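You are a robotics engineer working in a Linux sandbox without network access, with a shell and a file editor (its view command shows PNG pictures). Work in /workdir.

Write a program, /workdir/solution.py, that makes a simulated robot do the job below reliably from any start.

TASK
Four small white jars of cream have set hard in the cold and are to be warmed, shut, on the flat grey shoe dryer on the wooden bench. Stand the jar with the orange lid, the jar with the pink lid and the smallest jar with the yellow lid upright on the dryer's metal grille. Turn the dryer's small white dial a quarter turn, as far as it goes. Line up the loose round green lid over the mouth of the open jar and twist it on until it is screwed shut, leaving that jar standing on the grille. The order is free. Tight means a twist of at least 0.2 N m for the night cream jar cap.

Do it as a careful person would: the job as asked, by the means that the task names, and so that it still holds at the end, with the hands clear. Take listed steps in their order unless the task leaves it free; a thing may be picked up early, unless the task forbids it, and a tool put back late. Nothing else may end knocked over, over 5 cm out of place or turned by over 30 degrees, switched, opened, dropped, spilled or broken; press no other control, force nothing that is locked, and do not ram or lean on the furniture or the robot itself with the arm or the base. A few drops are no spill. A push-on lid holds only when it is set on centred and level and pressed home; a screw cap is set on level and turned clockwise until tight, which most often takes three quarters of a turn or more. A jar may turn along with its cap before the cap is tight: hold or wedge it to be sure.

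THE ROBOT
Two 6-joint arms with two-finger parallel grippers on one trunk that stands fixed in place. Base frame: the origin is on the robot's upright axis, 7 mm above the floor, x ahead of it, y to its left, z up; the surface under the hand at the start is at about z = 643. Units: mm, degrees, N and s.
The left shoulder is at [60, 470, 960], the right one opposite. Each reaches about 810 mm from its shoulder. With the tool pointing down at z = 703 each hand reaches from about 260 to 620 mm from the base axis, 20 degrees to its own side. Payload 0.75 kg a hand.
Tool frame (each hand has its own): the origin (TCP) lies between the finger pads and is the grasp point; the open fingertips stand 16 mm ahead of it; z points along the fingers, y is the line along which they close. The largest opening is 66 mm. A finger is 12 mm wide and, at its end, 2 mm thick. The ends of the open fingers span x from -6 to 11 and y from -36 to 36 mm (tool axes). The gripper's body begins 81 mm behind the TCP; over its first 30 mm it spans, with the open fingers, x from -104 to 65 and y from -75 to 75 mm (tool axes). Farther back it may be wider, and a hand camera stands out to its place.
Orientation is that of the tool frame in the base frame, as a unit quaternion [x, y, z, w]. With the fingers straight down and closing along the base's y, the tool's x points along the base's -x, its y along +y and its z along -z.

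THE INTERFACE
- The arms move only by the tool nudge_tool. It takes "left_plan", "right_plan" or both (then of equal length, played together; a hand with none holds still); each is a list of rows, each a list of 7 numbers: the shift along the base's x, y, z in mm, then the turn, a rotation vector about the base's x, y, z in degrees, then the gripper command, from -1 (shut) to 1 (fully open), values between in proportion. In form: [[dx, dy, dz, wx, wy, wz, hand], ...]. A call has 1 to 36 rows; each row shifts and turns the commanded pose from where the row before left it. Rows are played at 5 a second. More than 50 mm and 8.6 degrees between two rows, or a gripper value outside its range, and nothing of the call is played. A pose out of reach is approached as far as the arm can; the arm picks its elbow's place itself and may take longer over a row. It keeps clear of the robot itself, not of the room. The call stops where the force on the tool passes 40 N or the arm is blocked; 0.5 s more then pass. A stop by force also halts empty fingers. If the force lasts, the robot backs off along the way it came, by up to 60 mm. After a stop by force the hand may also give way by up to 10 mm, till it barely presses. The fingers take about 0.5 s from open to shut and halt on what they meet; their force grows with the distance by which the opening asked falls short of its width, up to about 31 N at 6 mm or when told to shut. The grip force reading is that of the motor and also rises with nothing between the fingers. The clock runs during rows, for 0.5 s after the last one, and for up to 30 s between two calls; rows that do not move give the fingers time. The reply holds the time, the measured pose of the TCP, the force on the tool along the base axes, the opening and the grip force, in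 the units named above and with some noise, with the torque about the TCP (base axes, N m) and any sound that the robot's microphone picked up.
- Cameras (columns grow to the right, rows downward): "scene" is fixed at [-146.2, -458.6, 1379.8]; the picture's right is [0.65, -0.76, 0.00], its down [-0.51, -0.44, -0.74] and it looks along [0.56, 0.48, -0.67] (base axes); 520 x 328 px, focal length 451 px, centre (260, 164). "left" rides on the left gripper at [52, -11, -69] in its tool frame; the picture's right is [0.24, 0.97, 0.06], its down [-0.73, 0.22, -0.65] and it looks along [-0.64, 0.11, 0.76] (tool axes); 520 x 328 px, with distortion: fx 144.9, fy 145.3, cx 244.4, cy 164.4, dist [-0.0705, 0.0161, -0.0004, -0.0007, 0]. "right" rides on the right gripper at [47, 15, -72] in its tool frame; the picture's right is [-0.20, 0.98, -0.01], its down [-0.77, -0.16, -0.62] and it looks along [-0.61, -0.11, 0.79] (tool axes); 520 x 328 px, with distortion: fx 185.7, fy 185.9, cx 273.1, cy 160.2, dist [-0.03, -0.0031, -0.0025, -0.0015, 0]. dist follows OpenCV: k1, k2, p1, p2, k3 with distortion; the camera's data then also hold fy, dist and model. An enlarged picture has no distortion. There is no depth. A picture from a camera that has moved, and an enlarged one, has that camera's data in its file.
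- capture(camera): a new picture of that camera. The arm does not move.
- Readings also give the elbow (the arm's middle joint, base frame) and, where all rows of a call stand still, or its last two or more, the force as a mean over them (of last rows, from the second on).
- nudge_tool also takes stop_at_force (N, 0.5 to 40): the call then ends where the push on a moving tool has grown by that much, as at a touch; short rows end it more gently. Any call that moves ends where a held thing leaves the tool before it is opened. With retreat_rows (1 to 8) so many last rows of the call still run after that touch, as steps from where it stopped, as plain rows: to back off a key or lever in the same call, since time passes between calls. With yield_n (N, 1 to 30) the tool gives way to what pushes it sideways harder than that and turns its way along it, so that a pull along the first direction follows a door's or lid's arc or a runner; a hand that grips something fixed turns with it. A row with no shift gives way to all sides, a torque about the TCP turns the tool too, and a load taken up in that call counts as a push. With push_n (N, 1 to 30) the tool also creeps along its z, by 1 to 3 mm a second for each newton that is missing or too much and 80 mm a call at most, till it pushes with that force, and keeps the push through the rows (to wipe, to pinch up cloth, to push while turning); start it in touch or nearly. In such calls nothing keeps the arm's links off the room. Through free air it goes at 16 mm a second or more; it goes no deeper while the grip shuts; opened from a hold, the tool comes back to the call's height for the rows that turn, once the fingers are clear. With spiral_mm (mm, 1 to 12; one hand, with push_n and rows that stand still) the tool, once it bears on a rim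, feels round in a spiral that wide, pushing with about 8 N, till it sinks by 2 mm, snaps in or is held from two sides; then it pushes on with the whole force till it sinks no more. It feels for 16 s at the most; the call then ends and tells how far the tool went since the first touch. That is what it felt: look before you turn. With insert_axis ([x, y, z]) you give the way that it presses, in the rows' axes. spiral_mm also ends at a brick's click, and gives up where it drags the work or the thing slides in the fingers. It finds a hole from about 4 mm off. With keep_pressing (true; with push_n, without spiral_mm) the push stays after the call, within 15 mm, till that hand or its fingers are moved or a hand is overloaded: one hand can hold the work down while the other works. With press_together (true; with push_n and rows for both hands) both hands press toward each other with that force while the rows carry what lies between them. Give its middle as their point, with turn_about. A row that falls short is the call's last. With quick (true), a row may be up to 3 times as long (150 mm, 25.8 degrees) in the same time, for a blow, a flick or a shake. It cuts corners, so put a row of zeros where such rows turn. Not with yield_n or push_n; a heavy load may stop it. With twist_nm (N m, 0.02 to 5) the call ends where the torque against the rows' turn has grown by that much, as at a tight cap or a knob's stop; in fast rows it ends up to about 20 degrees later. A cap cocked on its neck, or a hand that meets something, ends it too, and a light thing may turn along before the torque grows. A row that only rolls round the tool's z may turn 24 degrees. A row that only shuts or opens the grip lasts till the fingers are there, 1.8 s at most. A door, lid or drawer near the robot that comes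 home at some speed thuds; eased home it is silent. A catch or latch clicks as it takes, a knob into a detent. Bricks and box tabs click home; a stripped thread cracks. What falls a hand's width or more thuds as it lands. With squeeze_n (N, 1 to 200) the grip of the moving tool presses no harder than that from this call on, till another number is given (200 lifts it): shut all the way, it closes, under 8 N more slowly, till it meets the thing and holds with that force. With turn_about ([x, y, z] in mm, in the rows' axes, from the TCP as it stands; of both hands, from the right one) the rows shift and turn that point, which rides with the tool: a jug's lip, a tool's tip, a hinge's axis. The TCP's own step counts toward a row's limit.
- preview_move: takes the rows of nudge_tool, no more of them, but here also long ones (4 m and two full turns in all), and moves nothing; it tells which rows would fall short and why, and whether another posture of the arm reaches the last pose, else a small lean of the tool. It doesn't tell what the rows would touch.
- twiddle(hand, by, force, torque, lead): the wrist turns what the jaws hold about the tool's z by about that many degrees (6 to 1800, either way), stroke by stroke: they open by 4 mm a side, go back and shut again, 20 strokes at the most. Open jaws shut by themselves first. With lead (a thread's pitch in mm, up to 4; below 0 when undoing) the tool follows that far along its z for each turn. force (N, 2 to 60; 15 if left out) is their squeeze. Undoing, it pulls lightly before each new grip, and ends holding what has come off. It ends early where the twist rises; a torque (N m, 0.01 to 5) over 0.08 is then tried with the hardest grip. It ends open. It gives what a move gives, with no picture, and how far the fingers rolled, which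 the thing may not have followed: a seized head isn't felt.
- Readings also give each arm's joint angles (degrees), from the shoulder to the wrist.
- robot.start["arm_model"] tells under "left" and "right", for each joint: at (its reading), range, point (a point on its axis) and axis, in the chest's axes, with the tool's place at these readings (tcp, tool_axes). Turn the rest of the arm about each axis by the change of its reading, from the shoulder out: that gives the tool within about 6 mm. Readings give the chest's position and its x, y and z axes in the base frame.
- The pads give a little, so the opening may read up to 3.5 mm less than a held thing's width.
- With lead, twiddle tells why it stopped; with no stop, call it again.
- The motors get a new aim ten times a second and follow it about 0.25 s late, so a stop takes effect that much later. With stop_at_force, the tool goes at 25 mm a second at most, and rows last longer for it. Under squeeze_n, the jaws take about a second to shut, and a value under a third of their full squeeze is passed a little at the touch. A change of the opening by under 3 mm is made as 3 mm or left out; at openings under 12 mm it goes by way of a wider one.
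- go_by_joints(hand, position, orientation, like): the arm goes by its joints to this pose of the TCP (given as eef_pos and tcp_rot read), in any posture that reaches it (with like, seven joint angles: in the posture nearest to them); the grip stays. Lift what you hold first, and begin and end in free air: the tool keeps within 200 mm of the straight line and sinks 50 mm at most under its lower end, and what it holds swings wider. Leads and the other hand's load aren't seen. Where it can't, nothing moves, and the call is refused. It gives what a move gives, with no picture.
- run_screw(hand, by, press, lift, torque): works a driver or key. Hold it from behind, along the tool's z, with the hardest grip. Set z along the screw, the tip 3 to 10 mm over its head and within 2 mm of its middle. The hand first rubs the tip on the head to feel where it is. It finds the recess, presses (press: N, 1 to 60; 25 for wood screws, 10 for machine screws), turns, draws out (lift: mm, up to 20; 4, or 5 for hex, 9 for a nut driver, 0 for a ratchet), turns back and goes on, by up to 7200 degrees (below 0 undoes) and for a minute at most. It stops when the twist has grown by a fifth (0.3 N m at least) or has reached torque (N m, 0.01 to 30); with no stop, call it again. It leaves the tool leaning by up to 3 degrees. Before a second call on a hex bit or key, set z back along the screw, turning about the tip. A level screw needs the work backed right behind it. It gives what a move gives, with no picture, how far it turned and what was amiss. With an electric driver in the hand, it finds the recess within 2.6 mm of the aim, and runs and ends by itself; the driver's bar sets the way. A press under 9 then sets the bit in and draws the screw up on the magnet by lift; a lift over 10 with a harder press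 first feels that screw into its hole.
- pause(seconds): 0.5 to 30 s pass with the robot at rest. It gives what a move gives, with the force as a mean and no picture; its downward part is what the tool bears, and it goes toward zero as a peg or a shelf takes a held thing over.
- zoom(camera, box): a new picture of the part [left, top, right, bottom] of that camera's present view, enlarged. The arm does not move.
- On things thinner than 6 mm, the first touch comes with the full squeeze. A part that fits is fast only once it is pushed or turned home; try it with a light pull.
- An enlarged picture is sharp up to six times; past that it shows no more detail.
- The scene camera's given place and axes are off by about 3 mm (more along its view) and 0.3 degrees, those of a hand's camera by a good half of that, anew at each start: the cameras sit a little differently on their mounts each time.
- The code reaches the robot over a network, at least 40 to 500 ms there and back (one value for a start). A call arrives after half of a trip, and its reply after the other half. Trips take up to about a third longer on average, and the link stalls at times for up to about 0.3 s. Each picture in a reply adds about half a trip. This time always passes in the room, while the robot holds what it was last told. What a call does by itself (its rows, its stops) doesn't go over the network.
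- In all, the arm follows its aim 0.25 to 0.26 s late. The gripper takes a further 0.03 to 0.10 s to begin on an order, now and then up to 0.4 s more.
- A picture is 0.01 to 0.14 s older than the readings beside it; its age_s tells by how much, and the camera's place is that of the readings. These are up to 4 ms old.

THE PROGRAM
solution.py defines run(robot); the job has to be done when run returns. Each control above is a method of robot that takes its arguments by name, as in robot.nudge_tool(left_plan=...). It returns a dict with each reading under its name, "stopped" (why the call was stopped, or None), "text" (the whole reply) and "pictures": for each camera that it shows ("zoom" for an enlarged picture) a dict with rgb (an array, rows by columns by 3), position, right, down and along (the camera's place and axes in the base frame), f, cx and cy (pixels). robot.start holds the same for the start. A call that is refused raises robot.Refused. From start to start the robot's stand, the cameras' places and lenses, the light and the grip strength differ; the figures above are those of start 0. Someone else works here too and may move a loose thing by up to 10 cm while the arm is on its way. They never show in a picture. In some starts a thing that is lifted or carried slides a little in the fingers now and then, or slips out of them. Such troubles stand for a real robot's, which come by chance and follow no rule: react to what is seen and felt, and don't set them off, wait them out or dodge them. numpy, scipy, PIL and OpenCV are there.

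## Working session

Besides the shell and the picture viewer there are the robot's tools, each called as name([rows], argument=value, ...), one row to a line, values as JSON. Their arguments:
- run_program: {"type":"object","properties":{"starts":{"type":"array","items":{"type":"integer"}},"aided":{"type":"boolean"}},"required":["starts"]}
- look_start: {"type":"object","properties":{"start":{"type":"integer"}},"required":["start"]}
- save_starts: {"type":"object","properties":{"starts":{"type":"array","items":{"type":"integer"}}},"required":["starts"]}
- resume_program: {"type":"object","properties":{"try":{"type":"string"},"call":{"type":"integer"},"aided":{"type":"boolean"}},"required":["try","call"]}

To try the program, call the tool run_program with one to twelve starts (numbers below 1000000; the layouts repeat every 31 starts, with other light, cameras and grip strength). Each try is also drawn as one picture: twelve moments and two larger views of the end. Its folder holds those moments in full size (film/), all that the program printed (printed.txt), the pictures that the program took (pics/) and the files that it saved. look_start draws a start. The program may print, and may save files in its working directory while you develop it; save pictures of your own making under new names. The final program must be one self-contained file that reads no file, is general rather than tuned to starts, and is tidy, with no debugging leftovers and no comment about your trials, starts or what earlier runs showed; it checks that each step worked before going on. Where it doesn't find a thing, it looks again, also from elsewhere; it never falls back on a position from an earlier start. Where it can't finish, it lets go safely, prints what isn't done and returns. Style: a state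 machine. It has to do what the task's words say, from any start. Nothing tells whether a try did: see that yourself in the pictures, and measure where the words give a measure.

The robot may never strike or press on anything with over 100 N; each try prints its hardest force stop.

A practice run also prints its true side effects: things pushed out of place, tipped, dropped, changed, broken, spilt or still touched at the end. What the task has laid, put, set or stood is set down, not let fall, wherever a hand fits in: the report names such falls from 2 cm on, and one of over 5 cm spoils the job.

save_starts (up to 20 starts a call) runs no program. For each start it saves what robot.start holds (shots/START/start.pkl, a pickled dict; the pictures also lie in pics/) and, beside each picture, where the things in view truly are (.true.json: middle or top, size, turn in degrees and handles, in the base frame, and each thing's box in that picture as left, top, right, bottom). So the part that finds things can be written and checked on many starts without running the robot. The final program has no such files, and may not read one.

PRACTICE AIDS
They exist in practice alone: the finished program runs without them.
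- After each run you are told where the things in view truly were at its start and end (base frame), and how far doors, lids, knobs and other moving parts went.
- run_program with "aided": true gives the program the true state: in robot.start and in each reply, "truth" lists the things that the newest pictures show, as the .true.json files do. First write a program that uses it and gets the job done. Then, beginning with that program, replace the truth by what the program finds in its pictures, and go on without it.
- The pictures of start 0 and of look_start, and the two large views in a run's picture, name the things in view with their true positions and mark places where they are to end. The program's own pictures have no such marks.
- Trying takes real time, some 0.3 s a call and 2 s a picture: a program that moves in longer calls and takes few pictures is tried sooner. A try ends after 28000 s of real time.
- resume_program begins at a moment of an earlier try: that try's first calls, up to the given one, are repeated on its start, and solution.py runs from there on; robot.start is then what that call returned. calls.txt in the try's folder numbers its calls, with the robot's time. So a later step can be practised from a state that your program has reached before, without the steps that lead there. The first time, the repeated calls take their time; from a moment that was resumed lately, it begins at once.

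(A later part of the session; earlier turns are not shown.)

```bash
cd /workdir && cat src/a_vision.py
```

```text
"""Warm four jars of cream on a shoe dryer.

The program screws the green lid on the open jar, stands the other three jars on the grille and
turns the dial. The slats of the grille tell both hands where they truly are; the things are found
by their colours and outlines. Lengths are in mm and angles in degrees. The dryer's frame has its
origin on the middle of the grille, u (x) along the slats toward the console and v (y) to the back.
"""
import itertools
import math
from collections import Counter, namedtuple
from enum import Enum, auto

import cv2
import numpy as np
from scipy.optimize import least_squares
from scipy.spatial.transform import Rotation

UP = np.array([0.0, 0.0, 1.0])
DOWN = np.diag([-1.0, 1.0, -1.0])

# The dryer and what surrounds it, in the dryer's frame.
GRILLE_HEIGHT = 700.0
SLAT_PITCH = 20.0
SLAT_V = np.arange(15) * SLAT_PITCH - 136.5
SLAT_HALF_WIDTH = 4.5
SLAT_HALF_LENGTH = 130.0
BENCH = -50.0
DIAL_TOP = np.array([185.0, -110.0, 58.0])
DIAL_RADIUS = 16.0
FIXTURES = [
    ((-150, -160, BENCH), (220, 160, 0)),  # housing
    ((150, -160, BENCH), (220, 160, 40)),  # console
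    ((-900, -900, -900), (900, 900, BENCH)),  # bench
    ((425, -900, BENCH), (900, 900, 160)),  # the bench's far end, where other things stand
    ((-900, 195, BENCH), (900, 900, 900)),  # wall, plug and cord
]

# The things. A colour is a chroma against the grille's grey, with its spread along and across its hue.
Thing = namedtuple("Thing", "name radius height colour spread")
PINK = Thing("the jar with the pink lid", 28.95, 52.8, (0.43, 0.36), (0.17, 0.08))
ORANGE = Thing("the jar with the orange lid", 24.95, 54.8, (0.56, 0.86), (0.27, 0.11))
YELLOW = Thing("the jar with the yellow lid", 18.95, 32.8, (0.2, 0.8), (0.22, 0.08))
LID = Thing("the green lid", 27.95, 12.5, (-0.49, -0.21), (0.2, 0.12))
OPEN_JAR = Thing("the open jar", 27.0, 54.0, (0.02, 0.01), (0.08, 0.08))
SHUT_JAR = LID._replace(name="the jar with the green lid", height=58.3)

# The robot: its platform in the base frame, its hand in the tool's frame, and its soft joints.
PLATFORM = (-300, -605, 775), (185, 605, 840)
FULL_OPENING = 66.0
FINGERTIP = np.array([3.4, 0.0, 16.0])
FINGER_EDGES = (-2, -21, -28, -20), (9, 23, 29, 20), (33, 38, 40, 40), (35.5, 55, 61, 61)
HAND_BOXES = [
    ((-20, -76, -99), (24, 76, -74)),  # rail
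    ((24, -27, -93), (66, 27, -69)),  # camera
    ((-114, -23, -140), (-38, 23, -97)),  # bracket
    ((-42, -42, -200), (42, 42, -120)),  # wrist
]
JOINT_PLAY = np.array([0.06, 0.92, 0.22, 0.04, 0.06, 0.08])
JOINT_GIVE = np.array([0.0, 0.22, 0.25, 0.0, 0.0, 0.0])


# ------------------------------------------------------------------------------ geometry


def unit(v):
    return v / np.linalg.norm(v)


def rot(vector):
    """Rotation matrix of a rotation vector in degrees."""
    return Rotation.from_rotvec(np.asarray(vector, float), degrees=True).as_matrix()


def rotvec(matrix):
    return Rotation.from_matrix(matrix).as_rotvec(degrees=True)


def wrap(degrees):
    return (degrees + 180.0) % 360.0 - 180.0


def heading(v):
    return math.degrees(math.atan2(v[1], v[0]))


def swing(a, b):
    """The rotation vector that takes direction a to direction b."""
    axis = np.cross(a, b)
    size = np.linalg.norm(axis)
    return axis / max(size, 1e-9) * math.degrees(math.atan2(size, a @ b))


def circle(axis, count):
    """Unit vectors evenly spaced round an axis."""
    first = unit(np.cross(axis, [1.0, 0.3, 0.1]))
    angles = np.arange(count) * 2 * np.pi / count
    return np.outer(np.cos(angles), first) + np.outer(np.sin(angles), np.cross(axis, first))


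def cube(middle, half):
    return middle + half * np.stack(np.meshgrid(*[[-1.0, 0.0, 1.0]] * 3), -1).reshape(-1, 3)


class Pose:
    """A rigid transform: a place p and axes R."""

    def __init__(self, p, R):
        self.p = np.array(p, float)
        self.R = np.array(R, float)

    def __matmul__(self, other):
        return Pose(self.apply(other.p), self.R @ other.R)

    def inv(self):
        return Pose(-self.R.T @ self.p, self.R.T)

    def apply(self, points):
        return np.asarray(points, float) @ self.R.T + self.p

    def local(self, points):
        return (np.asarray(points, float) - self.p) @ self.R

    def moved(self, shift=(0, 0, 0), turn=(0, 0, 0), about=None):
        """This pose turned about a point (its own origin by default), then shifted."""
        about = self.p if about is None else np.asarray(about, float)
        Q = rot(turn)
        return Pose(about + Q @ (self.p - about) + shift, Q @ self.R)


def pick(image, px):
    """Values of image at pixel coordinates; NaN outside the picture."""
    flat = np.nan_to_num(px - 0.5, nan=-10.0).clip(-10, 1e4).reshape(-1, 2).astype(np.float32)
    grid = np.pad(flat, ((0, -len(flat) % 256), (0, 0))).reshape(-1, 256, 2)
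    out = cv2.remap(image, grid, None, cv2.INTER_LINEAR, borderValue=(np.nan,) * 4)
    return out.reshape(grid.size // 2, -1)[:len(flat)].reshape(px.shape[:-1] + image.shape[2:])


class View:
    """A picture with its lens and the camera's pose as it was read."""

    def __init__(self, picture):
        axes = np.column_stack([picture["right"], picture["down"], picture["along"]])
        self.pose = Pose(picture["position"], Rotation.from_matrix(axes).as_matrix())
        self.rgb = np.asarray(picture["rgb"])
        self.height, self.width = self.rgb.shape[:2]
        self.f = np.array([picture["f"], picture.get("fy", picture["f"])], float)
        self.centre = np.array([picture["cx"], picture["cy"]], float)
        self.dist = np.array(picture.get("dist", np.zeros(5)), float)
        self.log = np.log(self.rgb.astype(np.float32) + 6.0)

    def project(self, points, pose):
        """Pixel coordinates of points for a camera at pose; NaN where out of the lens's field."""
        q = pose.local(points)
        depth = np.where(q[..., 2] > 1.0, q[..., 2], np.nan)
        x, y = q[..., 0] / depth, q[..., 1] / depth
        if self.dist.any():
            k1, k2, p1, p2, k3 = self.dist
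            r2 = x * x + y * y
            r2 = np.where(r2 < 4.0, r2, np.nan)
            gain = 1 + r2 * (k1 + r2 * (k2 + r2 * k3))
            x, y = (x * gain + 2 * p1 * x * y + p2 * (r2 + 2 * x * x),
                    y * gain + p1 * (r2 + 2 * y * y) + 2 * p2 * x * y)
        return np.stack([x, y], -1) * self.f + self.centre

    def sample(self, image, points, pose):
        """Values of image at the points' projections; NaN outside the picture."""
        return pick(image, self.project(points, pose))

    def slat_image(self):
        """High where the surface is brighter and warmer, as the slats are against the housing."""
        warm = cv2.GaussianBlur(self.log[..., 0] - self.log[..., 2], (0, 0), 0.7)
        return self.log.mean(2) + 2.0 * warm


def plane_grid(us, vs, z=0.0):
    u, v = np.meshgrid(us, vs)
    return np.stack([u, v, np.full_like(u, z)], -1)


def stripes(flat, step):
    """The stripes of a flattened picture, with shading and strong edges evened out."""
    seen = np.isfinite(flat).astype(np.float32)
    flat = np.nan_to_num(flat)
    sigma = 0.4 * SLAT_PITCH / step

    def mean(image):
        return cv2.GaussianBlur(image * seen, (0, 0), sigma) / (cv2.GaussianBlur(seen, (0, 0), sigma) + 1e-3)

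    band = flat - mean(flat)
    return band / np.sqrt(mean(band * band) + 0.05 ** 2) * seen


def stripe_peak(band, step, max_turn, max_scale):
    """Strength, direction (degrees off the rows' normal) and relative period of the stripes."""
    size = 512
    spectrum = np.abs(np.fft.rfft2(band.T, (size, size)))
    fu = np.fft.fftfreq(size, step)[:, None]
    fv = np.fft.rfftfreq(size, step)[None, :]
    period = 1.0 / (np.hypot(fu, fv) * SLAT_PITCH + 1e-9)
    turn = np.degrees(np.arctan2(-fu, fv))
    spectrum[(np.abs(turn) > max_turn) | (np.abs(period - 1) > max_scale)] = 0
    i = np.unravel_index(spectrum.argmax(), spectrum.shape)
    return spectrum[i], turn[i], period[i]


def coarse_grille(view, pose, pivot, max_tilt):
    """Camera pose in the dryer's frame to within a few mm, from a guess that is degrees off."""
    image, step = view.slat_image(), 2.5
    span = np.arange(-170.0, 171.0, step)
    grid = plane_grid(span, span)

    def trial(tilt):
        band = stripes(view.sample(image, grid, pose.moved(turn=[*tilt, 0], about=pivot)), step)
        return stripe_peak(band, step, 12.0, 0.15)

    tilt = np.zeros(2)
    for reach, count in ((max_tilt, 7), (max_tilt / 4, 5), (max_tilt / 12, 3)) if max_tilt else ():
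        offsets = np.linspace(-reach, reach, count)
        tilts = [tilt + (a, b) for a in offsets for b in offsets]
        tilt = max(tilts, key=lambda t: trial(t)[0])
    _, turn, period = trial(tilt)
    pose = pose.moved(turn=[*tilt, -turn], about=pivot)
    return pose.moved(shift=[0, 0, pose.p[2] * (1 / period - 1)])


def spot_dryer(view):
    """Rough pose of the grille, from the strongest patch of stripes at about its height."""
    step = 4.0
    xs, ys = np.arange(100.0, 1100.0, step), np.arange(-1100.0, 1100.0, step)
    grid = plane_grid(xs, ys, GRILLE_HEIGHT)
    band = stripes(view.sample(view.slat_image(), grid, view.pose), step)
    best = (0.0,)
    for yaw in np.arange(-180.0, 0.0, 3.0):
        across = rot([0, 0, yaw])[:, 1]
        phase = (grid @ across * 2 * np.pi / SLAT_PITCH).astype(np.float32)
        power = np.hypot(*(cv2.blur(band * wave(phase), (50, 50)) for wave in (np.cos, np.sin)))
        i = np.unravel_index(power.argmax(), power.shape)
        if power[i] > best[0]:
            best = power[i], grid[i], yaw + (0.0 if grid[i] @ across > 0 else 180.0)
    return Pose(best[1], rot([0, 0, best[2]])) if best[0] > 0.1 else None


def place_slats(view, pose, reach):
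    """The camera's pose shifted along the grille so that all the stripes fall on slats."""
    step = 2.0
    us, vs = np.arange(-130.0, 131.0, step), np.arange(-146.0, 154.0, step)
    wide = [np.arange(t[0] - reach, t[-1] + reach + 1, step) for t in (us, vs)]
    flat = view.sample(view.slat_image(), plane_grid(*wide), pose)
    band, seen = stripes(flat, step), np.isfinite(flat).astype(np.float32)
    wave = np.tile(np.cos(2 * np.pi * (vs - SLAT_V[0]) / SLAT_PITCH)[:, None], len(us)).astype(np.float32)
    match, cover = (cv2.matchTemplate(a, b, cv2.TM_CCORR) for a, b in ((band, wave), (seen, wave * wave)))
    score = match - 0.5 * match.max() / cover.max() * cover
    shifts = plane_grid(*[np.arange(-reach, reach + 1, step)] * 2)
    score -= 0.01 * score.max() * np.linalg.norm(shifts, axis=-1) / SLAT_PITCH
    return pose.moved(-shifts[np.unravel_index(score.argmax(), score.shape)])


def best_match(profiles, template, step):
    """Offset from the middle, correlation and contrast of template's best match in each profile."""
    template = template - template.mean()
    template /= np.linalg.norm(template)
    windows = np.lib.stride_tricks.sliding_window_view(profiles, len(template), -1)
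    gain = windows @ template
    spread = windows.std(-1) * math.sqrt(len(template))
    match = np.nan_to_num(gain / (spread + 0.01), nan=-1.0)
    i = match.argmax(-1)[..., None].clip(1, match.shape[-1] - 2)
    a, b, c = (np.take_along_axis(match, i + k, -1)[..., 0] for k in (-1, 0, 1))
    is_peak = (b >= a) & (b >= c) & (a > -1) & (c > -1)
    fraction = (0.5 * (a - c) / np.minimum(a - 2 * b + c, -1e-9)).clip(-1, 1)
    offset = (i[..., 0] + fraction - (match.shape[-1] - 1) / 2) * step
    contrast = np.nan_to_num(np.take_along_axis(gain, i, -1)[..., 0]) / math.sqrt(len(template))
    return offset, np.where(is_peak, b, -1.0), contrast


def slat_marks(view, image, pose, reach, end_reach):
    """Points seen on the slats' middle lines and ends: (points, axis measured, true value)."""
    step = 0.5
    us = np.arange(-115.0, 116.0, 10.0)
    t = np.arange(-13 - reach, 13.01 + reach, step)
    u, v, du, dv = np.meshgrid(us, SLAT_V, np.linspace(-4, 4, 5), t, indexing="ij")
    profiles = view.sample(image, np.stack([u + du, v + dv, 0 * u], -1), pose).mean(2)
    t = np.arange(-13, 13.01, step)
    offset, match, contrast = best_match(profiles, np.clip(SLAT_HALF_WIDTH - np.abs(t), -1, 1), step)
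    good = (match > 0.8) & (contrast > 0.03)
    u, v = u[:, :, 0, 0][good], v[:, :, 0, 0][good]
    lines = np.column_stack([u, v + offset[good], 0 * u, np.ones_like(u), v])

    t = np.arange(-10 - end_reach, 10.01 + end_reach, step)
    across = np.array([-11, -9, -2.5, -1, 1, 2.5, 9, 11])
    side, v, dv, du = np.meshgrid([-1.0, 1.0], SLAT_V, across, t, indexing="ij")
    values = view.sample(image, np.stack([side * (SLAT_HALF_LENGTH + du), v + dv, 0 * v], -1), pose)
    profiles = np.einsum("ijkl,k->ijl", values, np.where(np.abs(across) < 5, 0.25, -0.25))
    offset, match, contrast = best_match(profiles, np.clip(-np.arange(-10, 10.01, step), -1, 1), step)
    outside = (side[:, :, 0] * 0 + t > offset[..., None] + 3) & (t < offset[..., None] + 10)
    rest = np.abs(np.nansum(profiles * outside, -1)) / np.maximum(outside.sum(-1), 1)
    good = (match > 0.8) & (contrast > 0.03) & (rest < 0.7 * contrast)
    side, v = side[:, :, 0, 0][good], v[:, :, 0, 0][good]
    ends = np.column_stack([side * (SLAT_HALF_LENGTH + offset[good]), v, 0 * v, 0 * v, side * SLAT_HALF_LENGTH])
    return lines, ends


def fit_grille(view, pose, pivot, prior):
    """Refine the camera's pose in the dryer's frame on the slats. Returns pose and marks used."""
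    image, guess, x = view.slat_image(), pose, np.zeros(6)
    for reach, end_reach, soft in ((6, 4, 1.0), (5, 20, 1.0), (3, 6, 0.5), (2, 2, 0.3)):
        lines, ends = slat_marks(view, image, pose, reach, end_reach)
        marks = np.vstack([lines, ends])
        if len(lines) < 25:
            return None
        rays = pose.local(marks[:, :3])
        axis, rows = marks[:, 3].astype(int), np.arange(len(marks))
        weight = np.clip(np.median(np.linalg.norm(rays, axis=1)) / np.linalg.norm(rays, axis=1), 0.3, 2.0)

        def misses(x):
            camera = guess.moved(x[:3], x[3:], pivot)
            d = rays @ camera.R.T
            hits = camera.p - d * (camera.p[2] / d[:, 2:])
            return (hits[rows, axis] - marks[:, 4]) * weight

        x = least_squares(lambda x: np.r_[misses(x), 0.3 * x / prior], x, loss="cauchy", f_scale=soft).x
        pose = guess.moved(x[:3], x[3:], pivot)
    close = np.abs(misses(x)) < 1.0
    return pose, close[:len(lines)].sum(), close[len(lines):].sum()


def miscount(view, pose):
    """By how many slats the stripes in the picture lie beyond those of the model."""
    us = np.r_[np.arange(-120.0, 121.0, 4.0), -140.0, -138.0, -136.0, 136.0, 138.0, 140.0]
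    vs = SLAT_V[0] + SLAT_PITCH * np.arange(-2.5, 17.0, 0.5)
    image = view.slat_image()
    flat = np.mean([view.sample(image, plane_grid(us, vs + dv), pose) for dv in (-2.0, 0.0, 2.0)], 0)
    rise = flat[1::2] - np.maximum(flat[:-1:2], flat[2::2])
    share = np.clip(rise / np.nanpercentile(rise[3:-3, :-6], 50).clip(0.03), 0, 1)
    inside = np.nan_to_num(share[:, :-6], nan=0.5).mean(1)
    beyond = np.nan_to_num(share[:, -6:]).mean(1)
    score = np.convolve(inside - beyond, np.ones(len(SLAT_V)), "valid") - 0.1 * np.abs(np.arange(-2, 3))
    return int(score.argmax()) - 2


def search_grille(view, pose, pivot, prior, max_tilt, reach):
    """Like fit_grille, from a guess that may be degrees and centimetres off."""
    fit = fit_grille(view, place_slats(view, coarse_grille(view, pose, pivot, max_tilt), reach), pivot, prior)
    if fit is None:
        return None
    return fit_grille(view, fit[0].moved([0, -SLAT_PITCH * miscount(view, fit[0]), 0]), pivot, prior)


def edge_offsets(image, px, normals, reach, least):
    """How far along each normal image falls most steeply; NaN where it falls by less than least."""
    t = np.arange(-reach - 3.0, reach + 3.01, 0.5)
    along = normals[:, ::-1] * [1, -1]
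    lines = px[:, None, None] + t[:, None] * normals[:, None, None] + np.array([-1.0, 0, 1.0])[:, None, None] * along[:, None, None]
    profiles = pick(image, lines).mean(1)
    kernel = np.array([1, 2, 3, 4, 4, 3, 0, -3, -4, -4, -3, -2, -1]) / 17.0
    fall = np.nan_to_num(np.lib.stride_tricks.sliding_window_view(profiles, len(kernel), -1) @ kernel)
    i = fall.argmax(1).clip(1, fall.shape[1] - 2)
    a, b, c = (fall[np.arange(len(i)), i + k] for k in (-1, 0, 1))
    offset = (i + (0.5 * (a - c) / np.minimum(a - 2 * b + c, -1e-9)).clip(-1, 1)) * 0.5 - reach
    return np.where((b > least) & (b >= a) & (b >= c), offset, np.nan)


def fit_outline(image, outline, x, spread, reaches, least):
    """Fit the parameters x of outline(x) -> (pixels, outward normals) to where image falls off.

    Returns them, and for each point of the outline how many pixels its edge lies off (NaN: none seen).
    """
    guess = x = np.array(x, float)
    for reach in reaches:
        px, normals = outline(x)
        offsets = edge_offsets(image, px, normals, reach, least)
        seen = np.isfinite(offsets)
        if seen.sum() < 10:
            return x, np.full(len(px), np.nan)
        edges = px + normals * offsets[:, None]

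        def misses(x):
            return np.nan_to_num(((edges - outline(x)[0]) * normals).sum(1)[seen], nan=50.0)

        x = least_squares(lambda x: np.r_[misses(x), (x - guess) / spread], x,
                          loss="cauchy", f_scale=max(0.5, reach / 6), max_nfev=15).x
    return x, ((edges - outline(x)[0]) * normals).sum(1)


def edge_pixels(view, camera, points, tangents, inner):
    """Pixels of points on an outline, and its normals there, pointing away from the inner points."""
    px = view.project(points, camera)
    normals = (view.project(points + 0.2 * tangents, camera) - px)[:, ::-1] * [1, -1]
    normals /= np.linalg.norm(normals, axis=1, keepdims=True) + 1e-12
    return px, normals * np.sign(((px - view.project(inner, camera)) * normals).sum(1))[:, None]


def fit_shape(view, camera, image, shape, shifts, spread, least):
    """Fit shape(x) -> (points, tangents, inner points) to where image falls off outward.

    The first three parameters shift the shape; the fit starts from the best of the given shifts.
    Returns the parameters and, for each point of the outline, whether an edge was found on it.
    """
    x = np.zeros(len(spread))
    points, tangents, inner = shape(x)
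    mm = view.f[0] / max(camera.local(points)[:, 2].mean(), 30.0)
    smooth = cv2.GaussianBlur(image, (0, 0), max(0.7 * mm, 0.5))
    normals = edge_pixels(view, camera, points, tangents, inner)[1] * max(1.2 * mm, 1.0)
    px = view.project(points + shifts[:, None], camera)
    falls = pick(smooth, px - normals) - pick(smooth, px + normals)
    x[:3] = shifts[np.nan_to_num(np.tanh(falls / (2 * least))).mean(1).argmax()]
    reaches = [math.ceil(max(reach * mm, 2.0)) for reach in (2.5, 1.4, 0.7, 0.3)]
    x, misses = fit_outline(image, lambda x: edge_pixels(view, camera, *shape(x)), x, np.array(spread), reaches, least)
    return x, np.abs(misses) < max(1.2, 0.3 * mm)


def lattice(*spans):
    """All combinations of the given values, one in each row."""
    return np.stack(np.meshgrid(*spans), -1).reshape(-1, len(spans)).astype(float)


def finger_outline(width):
    """Points on the edges of both fingertips in the tool's frame, their tangents and inner points."""
    points, tangents, inner = [], [], []
    for side in (-1.0, 1.0):
        y = side * width / 2
        for origin, way, first, last in (([3.4, y, 16], [1, 0, 0], -3.8, 3.8),
                                         ([-1.57, y, 16], [-0.136, 0, -1], 2, 20),
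                                         ([8.37, y + 2.25 * side, 16], [0.204, 0.424 * side, -1], 1, 12)):
            points += [np.add(origin, t * np.array(way)) for t in np.linspace(first, last, 12)]
            tangents += [way] * 12
            inner += [[3.4, y + 3 * side, 8]] * 12
    return np.array(points), np.array(tangents, float), np.array(inner)


def fit_mount(view, mount, width):
    """The camera's true pose on the hand, from where it sees the fingertips; None if unsure."""
    points, tangents, inner = finger_outline(width)
    span = np.arange(-8.0, 8.1)
    shift, found = fit_shape(view, mount, -view.log.mean(2), lambda x: (points + x, tangents, inner + x),
                             lattice(span, span, span[::2]), [10.0] * 3, 0.12)
    found = found.reshape(6, -1).mean(1)
    return mount.moved(-shift) if found.mean() > 0.7 and min(found[0], found[3]) > 0.4 else None


def round_outline(eye, top, axis, profile, count=72):
    """Outline, seen from eye, of a round thing whose profile is a list of (radius, depth below its top)."""
    outward = circle(axis, count)
    radius, depth = np.array(profile, float).T
    widest = ((radius - (outward @ (eye - top))[:, None]) / ((eye - top) @ axis + depth)).argmax(1)
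    middles = top - np.outer(depth[widest], axis)
    return middles + outward * radius[widest, None], np.cross(axis, outward), middles


def lid_profile(radius):
    return [(radius - 1.0, 0.0), (radius - 0.3, 0.3), (radius, 1.0), (radius, LID.height)]


def chroma(view):
    """Colour without brightness: red against green, and both against blue."""
    r, g, b = np.moveaxis(view.log, -1, 0)
    return cv2.GaussianBlur(np.stack([r - g, (r + g) / 2 - b], -1), (0, 0), 0.8)


def colour_cast(view, camera):
    """The chroma of the grille's grey, for a camera placed in the dryer's frame."""
    span = np.arange(-120.0, 121.0, 5.0)
    return np.nanmedian(view.sample(chroma(view), plane_grid(span, span), camera).reshape(-1, 2), 0)


def colour_match(colours, thing):
    """From 0 to 1: how well chromas fit the thing's."""
    along = unit(np.array(thing.colour))
    off = (colours - thing.colour) @ np.array([along, along[::-1] * [1, -1]]).T / thing.spread
    return np.nan_to_num(np.exp(-0.5 * (off ** 2).sum(-1)))


def spot_lid(view, camera, cast, thing, tops, doubt):
    """Of the places for the top of the thing's lid, the likeliest and its score, up to 1."""
    colours = chroma(view) - cast.astype(np.float32)
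    match = colour_match(view.sample(colours, tops[:, None], camera)[:, 0], thing)
    likely = np.argsort(doubt - match)[:3000]
    tops, doubt = tops[likely], np.broadcast_to(doubt, match.shape)[likely]
    around = circle(UP, 20)
    disc = np.vstack([around * 0.8, around[::2] * 0.45]) * thing.radius
    inside = view.sample(colours, tops[:, None] + disc, camera)
    own = np.median(np.nan_to_num(inside), 1)
    near_side = (camera.p - tops) @ around.T > 0
    rim = tops[:, None] + around * (thing.radius + 5) - (near_side * LID.height)[..., None] * UP

    def alike(values, unseen):
        distance = np.linalg.norm(values - own[:, None], axis=-1) / (0.06 + 0.14 * np.linalg.norm(own, axis=-1))[:, None]
        return np.nan_to_num(np.exp(-0.5 * distance ** 2), nan=unseen).mean(1)

    score = np.sqrt(colour_match(own, thing)) * (alike(inside, 0.0) - alike(view.sample(colours, rim, camera), 0.5))
    best = (score - doubt).argmax()
    return tops[best], score[best]


def fit_lid(view, camera, thing, top, axis, reach, tilt):
    """Top and axis of a lid that is within reach (mm) and tilt (degrees) of the guess; None if it isn't."""
    colours = chroma(view)
    own = np.median(np.nan_to_num(view.sample(colours, top + 0.4 * thing.radius * circle(axis, 16), camera)), 0)
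    image = -np.tanh(np.linalg.norm(colours - own, axis=-1) / np.clip(0.6 * np.linalg.norm(own), 0.3, 0.5))
    sideways = circle(axis, 4)[:2]
    sight = unit(top - camera.p)
    span = np.arange(-reach, reach + 0.1, 1.5)
    shifts = lattice(span, span, np.arange(-9.0, 9.1, 3.0)) @ np.vstack([circle(sight, 4)[:2], sight])

    def shape(x):
        return round_outline(camera.p, top + x[:3], rot(x[3:] @ sideways) @ axis, lid_profile(thing.radius))

    x, found = fit_shape(view, camera, image, shape, shifts, [10.0] * 3 + [tilt] * 2, 0.15)
    return (top + x[:3], rot(x[3:] @ sideways) @ axis, found.mean()) if found.mean() > 0.5 else None
```

```bash
cd /workdir && cat src/b_arm.py
```

```text
# ---------------------------------------------------------------------------------- arms


class Setback(Exception):
    """A step did not go as planned."""


class Chain:
    """Forward and inverse kinematics of one arm, in the base frame."""

    def __init__(self, model, chest):
        self.used = [i for i, axis in enumerate(model["axis"]) if np.linalg.norm(axis) > 0.5]
        self.at = np.array(model["at"], float)[self.used]
        self.limits = np.array(model["range"], float)[self.used]
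        self.points = chest.apply(np.array(model["point"])[self.used])
        self.axes = np.array([unit(chest.R @ model["axis"][i]) for i in self.used])
        axes = Rotation.from_matrix(np.array(model["tool_axes"]).T).as_matrix()
        self.tool = chest @ Pose(model["tcp"], axes)
        self.shoulder = self.points[1]
        self.wrist = self.tool.local(self.points[4])

    def links(self, q):
        """A point on each joint's axis, the axes, and the tool's pose."""
        R, p = np.eye(3), np.zeros(3)
        points, axes = np.empty((6, 3)), np.empty((6, 3))
        for i, turn in enumerate(rot(self.axes * (q - self.at)[:, None])):
            points[i], axes[i] = R @ self.points[i] + p, R @ self.axes[i]
            R = R @ turn
            p = points[i] - R @ self.points[i]
        return points, axes, Pose(p, R) @ self.tool

    def forward(self, q):
        """The tool's pose and the Jacobian (mm and degrees for each degree)."""
        points, axes, tool = self.links(q)
        return tool, np.vstack([np.radians(np.cross(axes, tool.p - points)).T, axes.T])

    def inverse(self, target, q):
        """Joint angles near q that give the target, or None where there are none."""
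        scale = np.array([1.0, 1.0, 1.0, 4.0, 4.0, 4.0])
        for _ in range(40):
            tool, J = self.forward(q)
            miss = np.r_[target.p - tool.p, rotvec(target.R @ tool.R.T)] * scale
            if np.abs(miss).max() < 0.02:
                return q
            J = J * scale[:, None]
            step = np.linalg.solve(J.T @ J + 0.01 * np.eye(6), J.T @ miss)
            q = q + step * min(1.0, 25.0 / np.abs(step).max())
        return None

    def posture(self, target, margin):
        """The elbow-up joint angles for the target, if they keep that margin to their limits."""
        q = self.at.copy()
        q[0] += self.axes[0, 2] * wrap(heading(target.p - self.shoulder) - heading(self.tool.p - self.shoulder))
        tool = self.forward(q)[0]
        roll = rotvec((rot(swing(tool.R[:, 2], target.R[:, 2])) @ tool.R).T @ target.R)[2]
        q[5] += roll * (self.axes[5] @ self.tool.R[:, 2])
        q = self.inverse(target, q)
        if q is None:
            return None
        q = wrap(q)
        within = (q > self.limits[:, 0] + margin).all() and (q < self.limits[:, 1] - margin).all()
        return q if within and q[4] > 4 * margin and abs(q[3]) < 75 else None


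class Arm:
    """One arm: its readings, its true pose, and moves that allow for its soft joints."""

    def __init__(self, robot, name, readings):
        self.robot, self.name, self.readings = robot, name, readings
        chest = Pose(readings["chest position"], np.array(readings["chest axes"]).T)
        self.chain = Chain(readings["arm_model"][name], chest)
        read = self.read_pose()
        self.aim = read.moved(turn=swing(read.R[:, 2], -UP))
        self.lag, self.sag = np.zeros(6), np.zeros(6)
        self.opening = FULL_OPENING
        self.shift_error, self.turn_error = np.zeros(3), np.eye(3)
        self.lens = View(readings["pictures"][name])
        self.mount = read.inv() @ self.lens.pose
        self.cast = None

    def read(self, key):
        return np.array(self.readings[f"{self.name}_{key}"], float)

    def read_pose(self):
        return Pose(self.read("eef_pos"), Rotation.from_quat(self.read("tcp_rot")).as_matrix())

    def joints(self):
        measured = self.read("joint angles")[self.chain.used]
        fitted = self.chain.inverse(self.read_pose(), measured)
        return measured if fitted is None else fitted

    def twist(self):
        """The torque with which the tool turns something clockwise."""
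        return float(-self.read("moment") @ self.read_pose().R[:, 2])

    def pose(self):
        """Where the tool truly is, as far as the camera has told."""
        return self.as_true(self.read_pose())

    def camera(self):
        return self.pose() @ self.mount

    def as_true(self, read):
        return Pose(read.p + self.shift_error, self.turn_error @ read.R)

    def as_read(self, pose):
        return Pose(pose.p - self.shift_error, self.turn_error.T @ pose.R)

    def correct(self, pose):
        read = self.read_pose()
        self.shift_error, self.turn_error = pose.p - read.p, pose.R @ read.R.T

    def azimuth(self, point):
        return heading(point - self.chain.shoulder)

    def stretch(self, pose):
        """How far the wrist is from the shoulder at a true pose."""
        return np.linalg.norm(self.as_read(pose).apply(self.chain.wrist) - self.chain.shoulder)

    def posture(self, pose, margin=3.0):
        return self.chain.posture(self.as_read(pose), margin)

    def play(self, rows, **options):
        """Play rows of shift and turn with the present opening. Returns why they stopped, or None."""
        grip = 2 * self.opening / FULL_OPENING - 1
        for i in range(0, len(rows), 36):
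            plan = [[float(x) for x in row] + [grip] for row in rows[i:i + 36]]
            reply = self.robot.nudge_tool(**{f"{self.name}_plan": plan}, **options)
            self.readings.update(reply)
            if reply["stopped"]:
                self.aim, self.lag = self.read_pose(), np.zeros(6)
                return reply["stopped"]
            for row in plan:
                self.aim = self.aim.moved(row[:3], row[3:6])
        return None

    def set_opening(self, opening, **options):
        """Move the fingers; returns the opening that they come to."""
        self.opening = opening
        self.play([np.zeros(6)] * 6, **options)
        return float(self.read("width"))

    def brace(self):
        """Note how far the aim lies off the joints while the tool is in free air."""
        q = self.joints()
        aimed = self.chain.inverse(self.aim, q)
        self.sag = np.zeros(6) if aimed is None else aimed - q - self.lag

    def aim_through(self, start, postures, step, **options):
        """Move the aim from one set of joint angles through the others."""
        rows, command = [], self.chain.forward(start)[0]
        for q in postures:
            pose = self.chain.forward(q)[0]
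            row = np.r_[pose.p - command.p, rotvec(pose.R @ command.R.T)]
            parts = int(max(np.linalg.norm(row[:3]) / step, np.linalg.norm(row[3:]) / 8.5)) + 1
            rows += [row / parts] * parts
            command = pose
        return self.play(rows, **options)

    def follow(self, postures, **options):
        """Pass through postures in free air, taking up the joints' play wherever they reverse."""
        self.brace()
        anchor = self.joints()
        start, aims = anchor + self.sag + self.lag, []
        for q in postures:
            moving = np.abs(q - anchor) > 0.08
            self.lag = np.where(moving, np.sign(q - anchor) * JOINT_PLAY, self.lag)
            anchor = np.where(moving, q, anchor)
            aims.append(q + self.sag + self.lag)
        return self.aim_through(start, aims, 49.0, **options)

    def line(self, poses):
        """The postures for a row of true poses, each near the one before."""
        postures = [self.joints()]
        for pose in poses:
            postures.append(self.chain.inverse(self.as_read(pose), postures[-1]))
            if postures[-1] is None:
                raise Setback("a pose is out of reach")
        return postures[1:]

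    def glide(self, target, step=25.0, turn_step=8.0):
        """Go along a straight line to a true pose."""
        start = self.pose()
        shift, turn = target.p - start.p, rotvec(target.R @ start.R.T)
        count = int(max(np.linalg.norm(shift) / step, np.linalg.norm(turn) / turn_step)) + 1
        stopped = self.follow(self.line([start.moved(shift * k / count, turn * k / count) for k in range(1, count + 1)]))
        if stopped:
            raise Setback(stopped)

    def arc(self, first, last, step=30.0):
        """Postures between two others, and the tool's true poses at them."""
        a, b = self.chain.forward(first)[0], self.chain.forward(last)[0]
        count = int(max(np.linalg.norm(a.p - b.p) / step, np.abs(last - first).max() / 7.0)) + 1
        postures = np.linspace(first, last, count + 1)
        return postures, [self.as_true(self.chain.forward(q)[0]) for q in postures]

    def sweep(self, goal):
        """Go by the joints to a posture, in legs short enough for the sag not to add up."""
        postures, poses = self.arc(self.joints(), goal)
        legs = int(np.linalg.norm(poses[-1].p - poses[0].p) / 150.0) + 1
        for leg in np.array_split(postures[1:], legs):
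            stopped = self.follow(leg)
            if stopped:
                raise Setback(stopped)

    def settle(self, target, within=1.0, tries=7):
        """Take up what is left of the way to a true pose."""
        for _ in range(tries):
            now = self.pose()
            miss = now.p - target.p
            if max(np.linalg.norm(miss[:2]), abs(miss[2]), np.linalg.norm(rotvec(now.R @ target.R.T))) < within:
                break
            self.glide(target, step=6.0)
        if np.linalg.norm(self.pose().p - target.p) > within + 4.0:
            raise Setback("the hand does not get to its place")

    def bear(self, poses, force, **options):
        """Pass through true poses while pressing down with about that many newtons. Needs brace first."""
        start, aims = self.chain.inverse(self.aim, self.joints()), []
        if start is None:
            raise Setback("the press is out of reach")
        for q in self.line(poses):
            torque = -force * np.degrees(self.chain.forward(q)[1][2]) / 1000
            self.lag = np.sign(torque) * JOINT_PLAY * (JOINT_GIVE > 0)
            aims.append(q + self.sag + self.lag + torque * JOINT_GIVE)
        return self.aim_through(start, aims, 4.0, **options)

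    def capture(self):
        return View(self.robot.capture(camera=self.name)["pictures"][self.name])

    def zoom(self, points):
        return zoom_on(self.robot, self.name, self.lens.project(points, self.camera()), self.lens)


def zoom_on(robot, name, px, lens):
    """An enlarged view of the part of a camera's picture round these pixels; None if they are out of it."""
    px = px[np.isfinite(px).all(1)]
    if len(px) == 0:
        return None
    size = [lens.width, lens.height]
    low, high = np.clip(px.min(0) - 4, 0, size).astype(int), np.clip(px.max(0) + 4, 0, size).astype(int)
    if (high - low).min() < 16:
        return None
    return View(robot.zoom(camera=name, box=[int(x) for x in (*low, *high)])["pictures"]["zoom"])


# ----------------------------------------------------------------------------- clearance


def box_points(low, high, step=14.0):
    """Points all over the faces of a box."""
    spans = [np.linspace(a, b, int((b - a) / step) + 2) for a, b in zip(low, high)]
    points = np.stack(np.meshgrid(*spans), -1).reshape(-1, 3)
    return points[((points == low) | (points == high)).any(1)]


def hand_points():
    """Points on the open hand, in the tool's frame."""
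    z = np.arange(FINGERTIP[2], -75.0, -7.0)
    edges = [np.interp(-z, [-16, 30, 47, 75], values) for values in FINGER_EDGES]
    fingers = [np.column_stack([x, side * y, z]) for x in edges[:2] for y in edges[2:] for side in (-1, 1)]
    return np.vstack(fingers + [box_points(low, high, 20.0) for low, high in HAND_BOXES])


def can_points(top, axis, radius, height):
    """Points round the side of a round thing."""
    rim = radius * circle(axis, 12)
    return np.vstack([top - axis * depth + rim for depth in np.linspace(0, height, 4)])


def box_gap(points, low, high):
    outside = np.maximum(low - points, points - np.array(high))
    return np.linalg.norm(outside.clip(0), axis=-1) + outside.max(-1).clip(None, 0)


def can_gap(points, top, radius):
    outside = np.stack([np.linalg.norm((points - top)[..., :2], axis=-1) - radius, points[..., 2] - top[2]], -1)
    return np.linalg.norm(outside.clip(0), axis=-1) + outside.max(-1).clip(None, 0)


def clearances(poses, shape, dryer, cans):
    """For each pose of the hand, the least gap between its shape and the room."""
    points = np.array([pose.apply(shape) for pose in poses], np.float32)
    local = dryer.local(points).astype(np.float32)
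    gaps = [box_gap(points, *PLATFORM)] + [box_gap(local, *box) for box in FIXTURES]
    gaps += [can_gap(points, top, radius) for top, radius in cans]
    return np.min([gap.min(1) for gap in gaps], 0)
```

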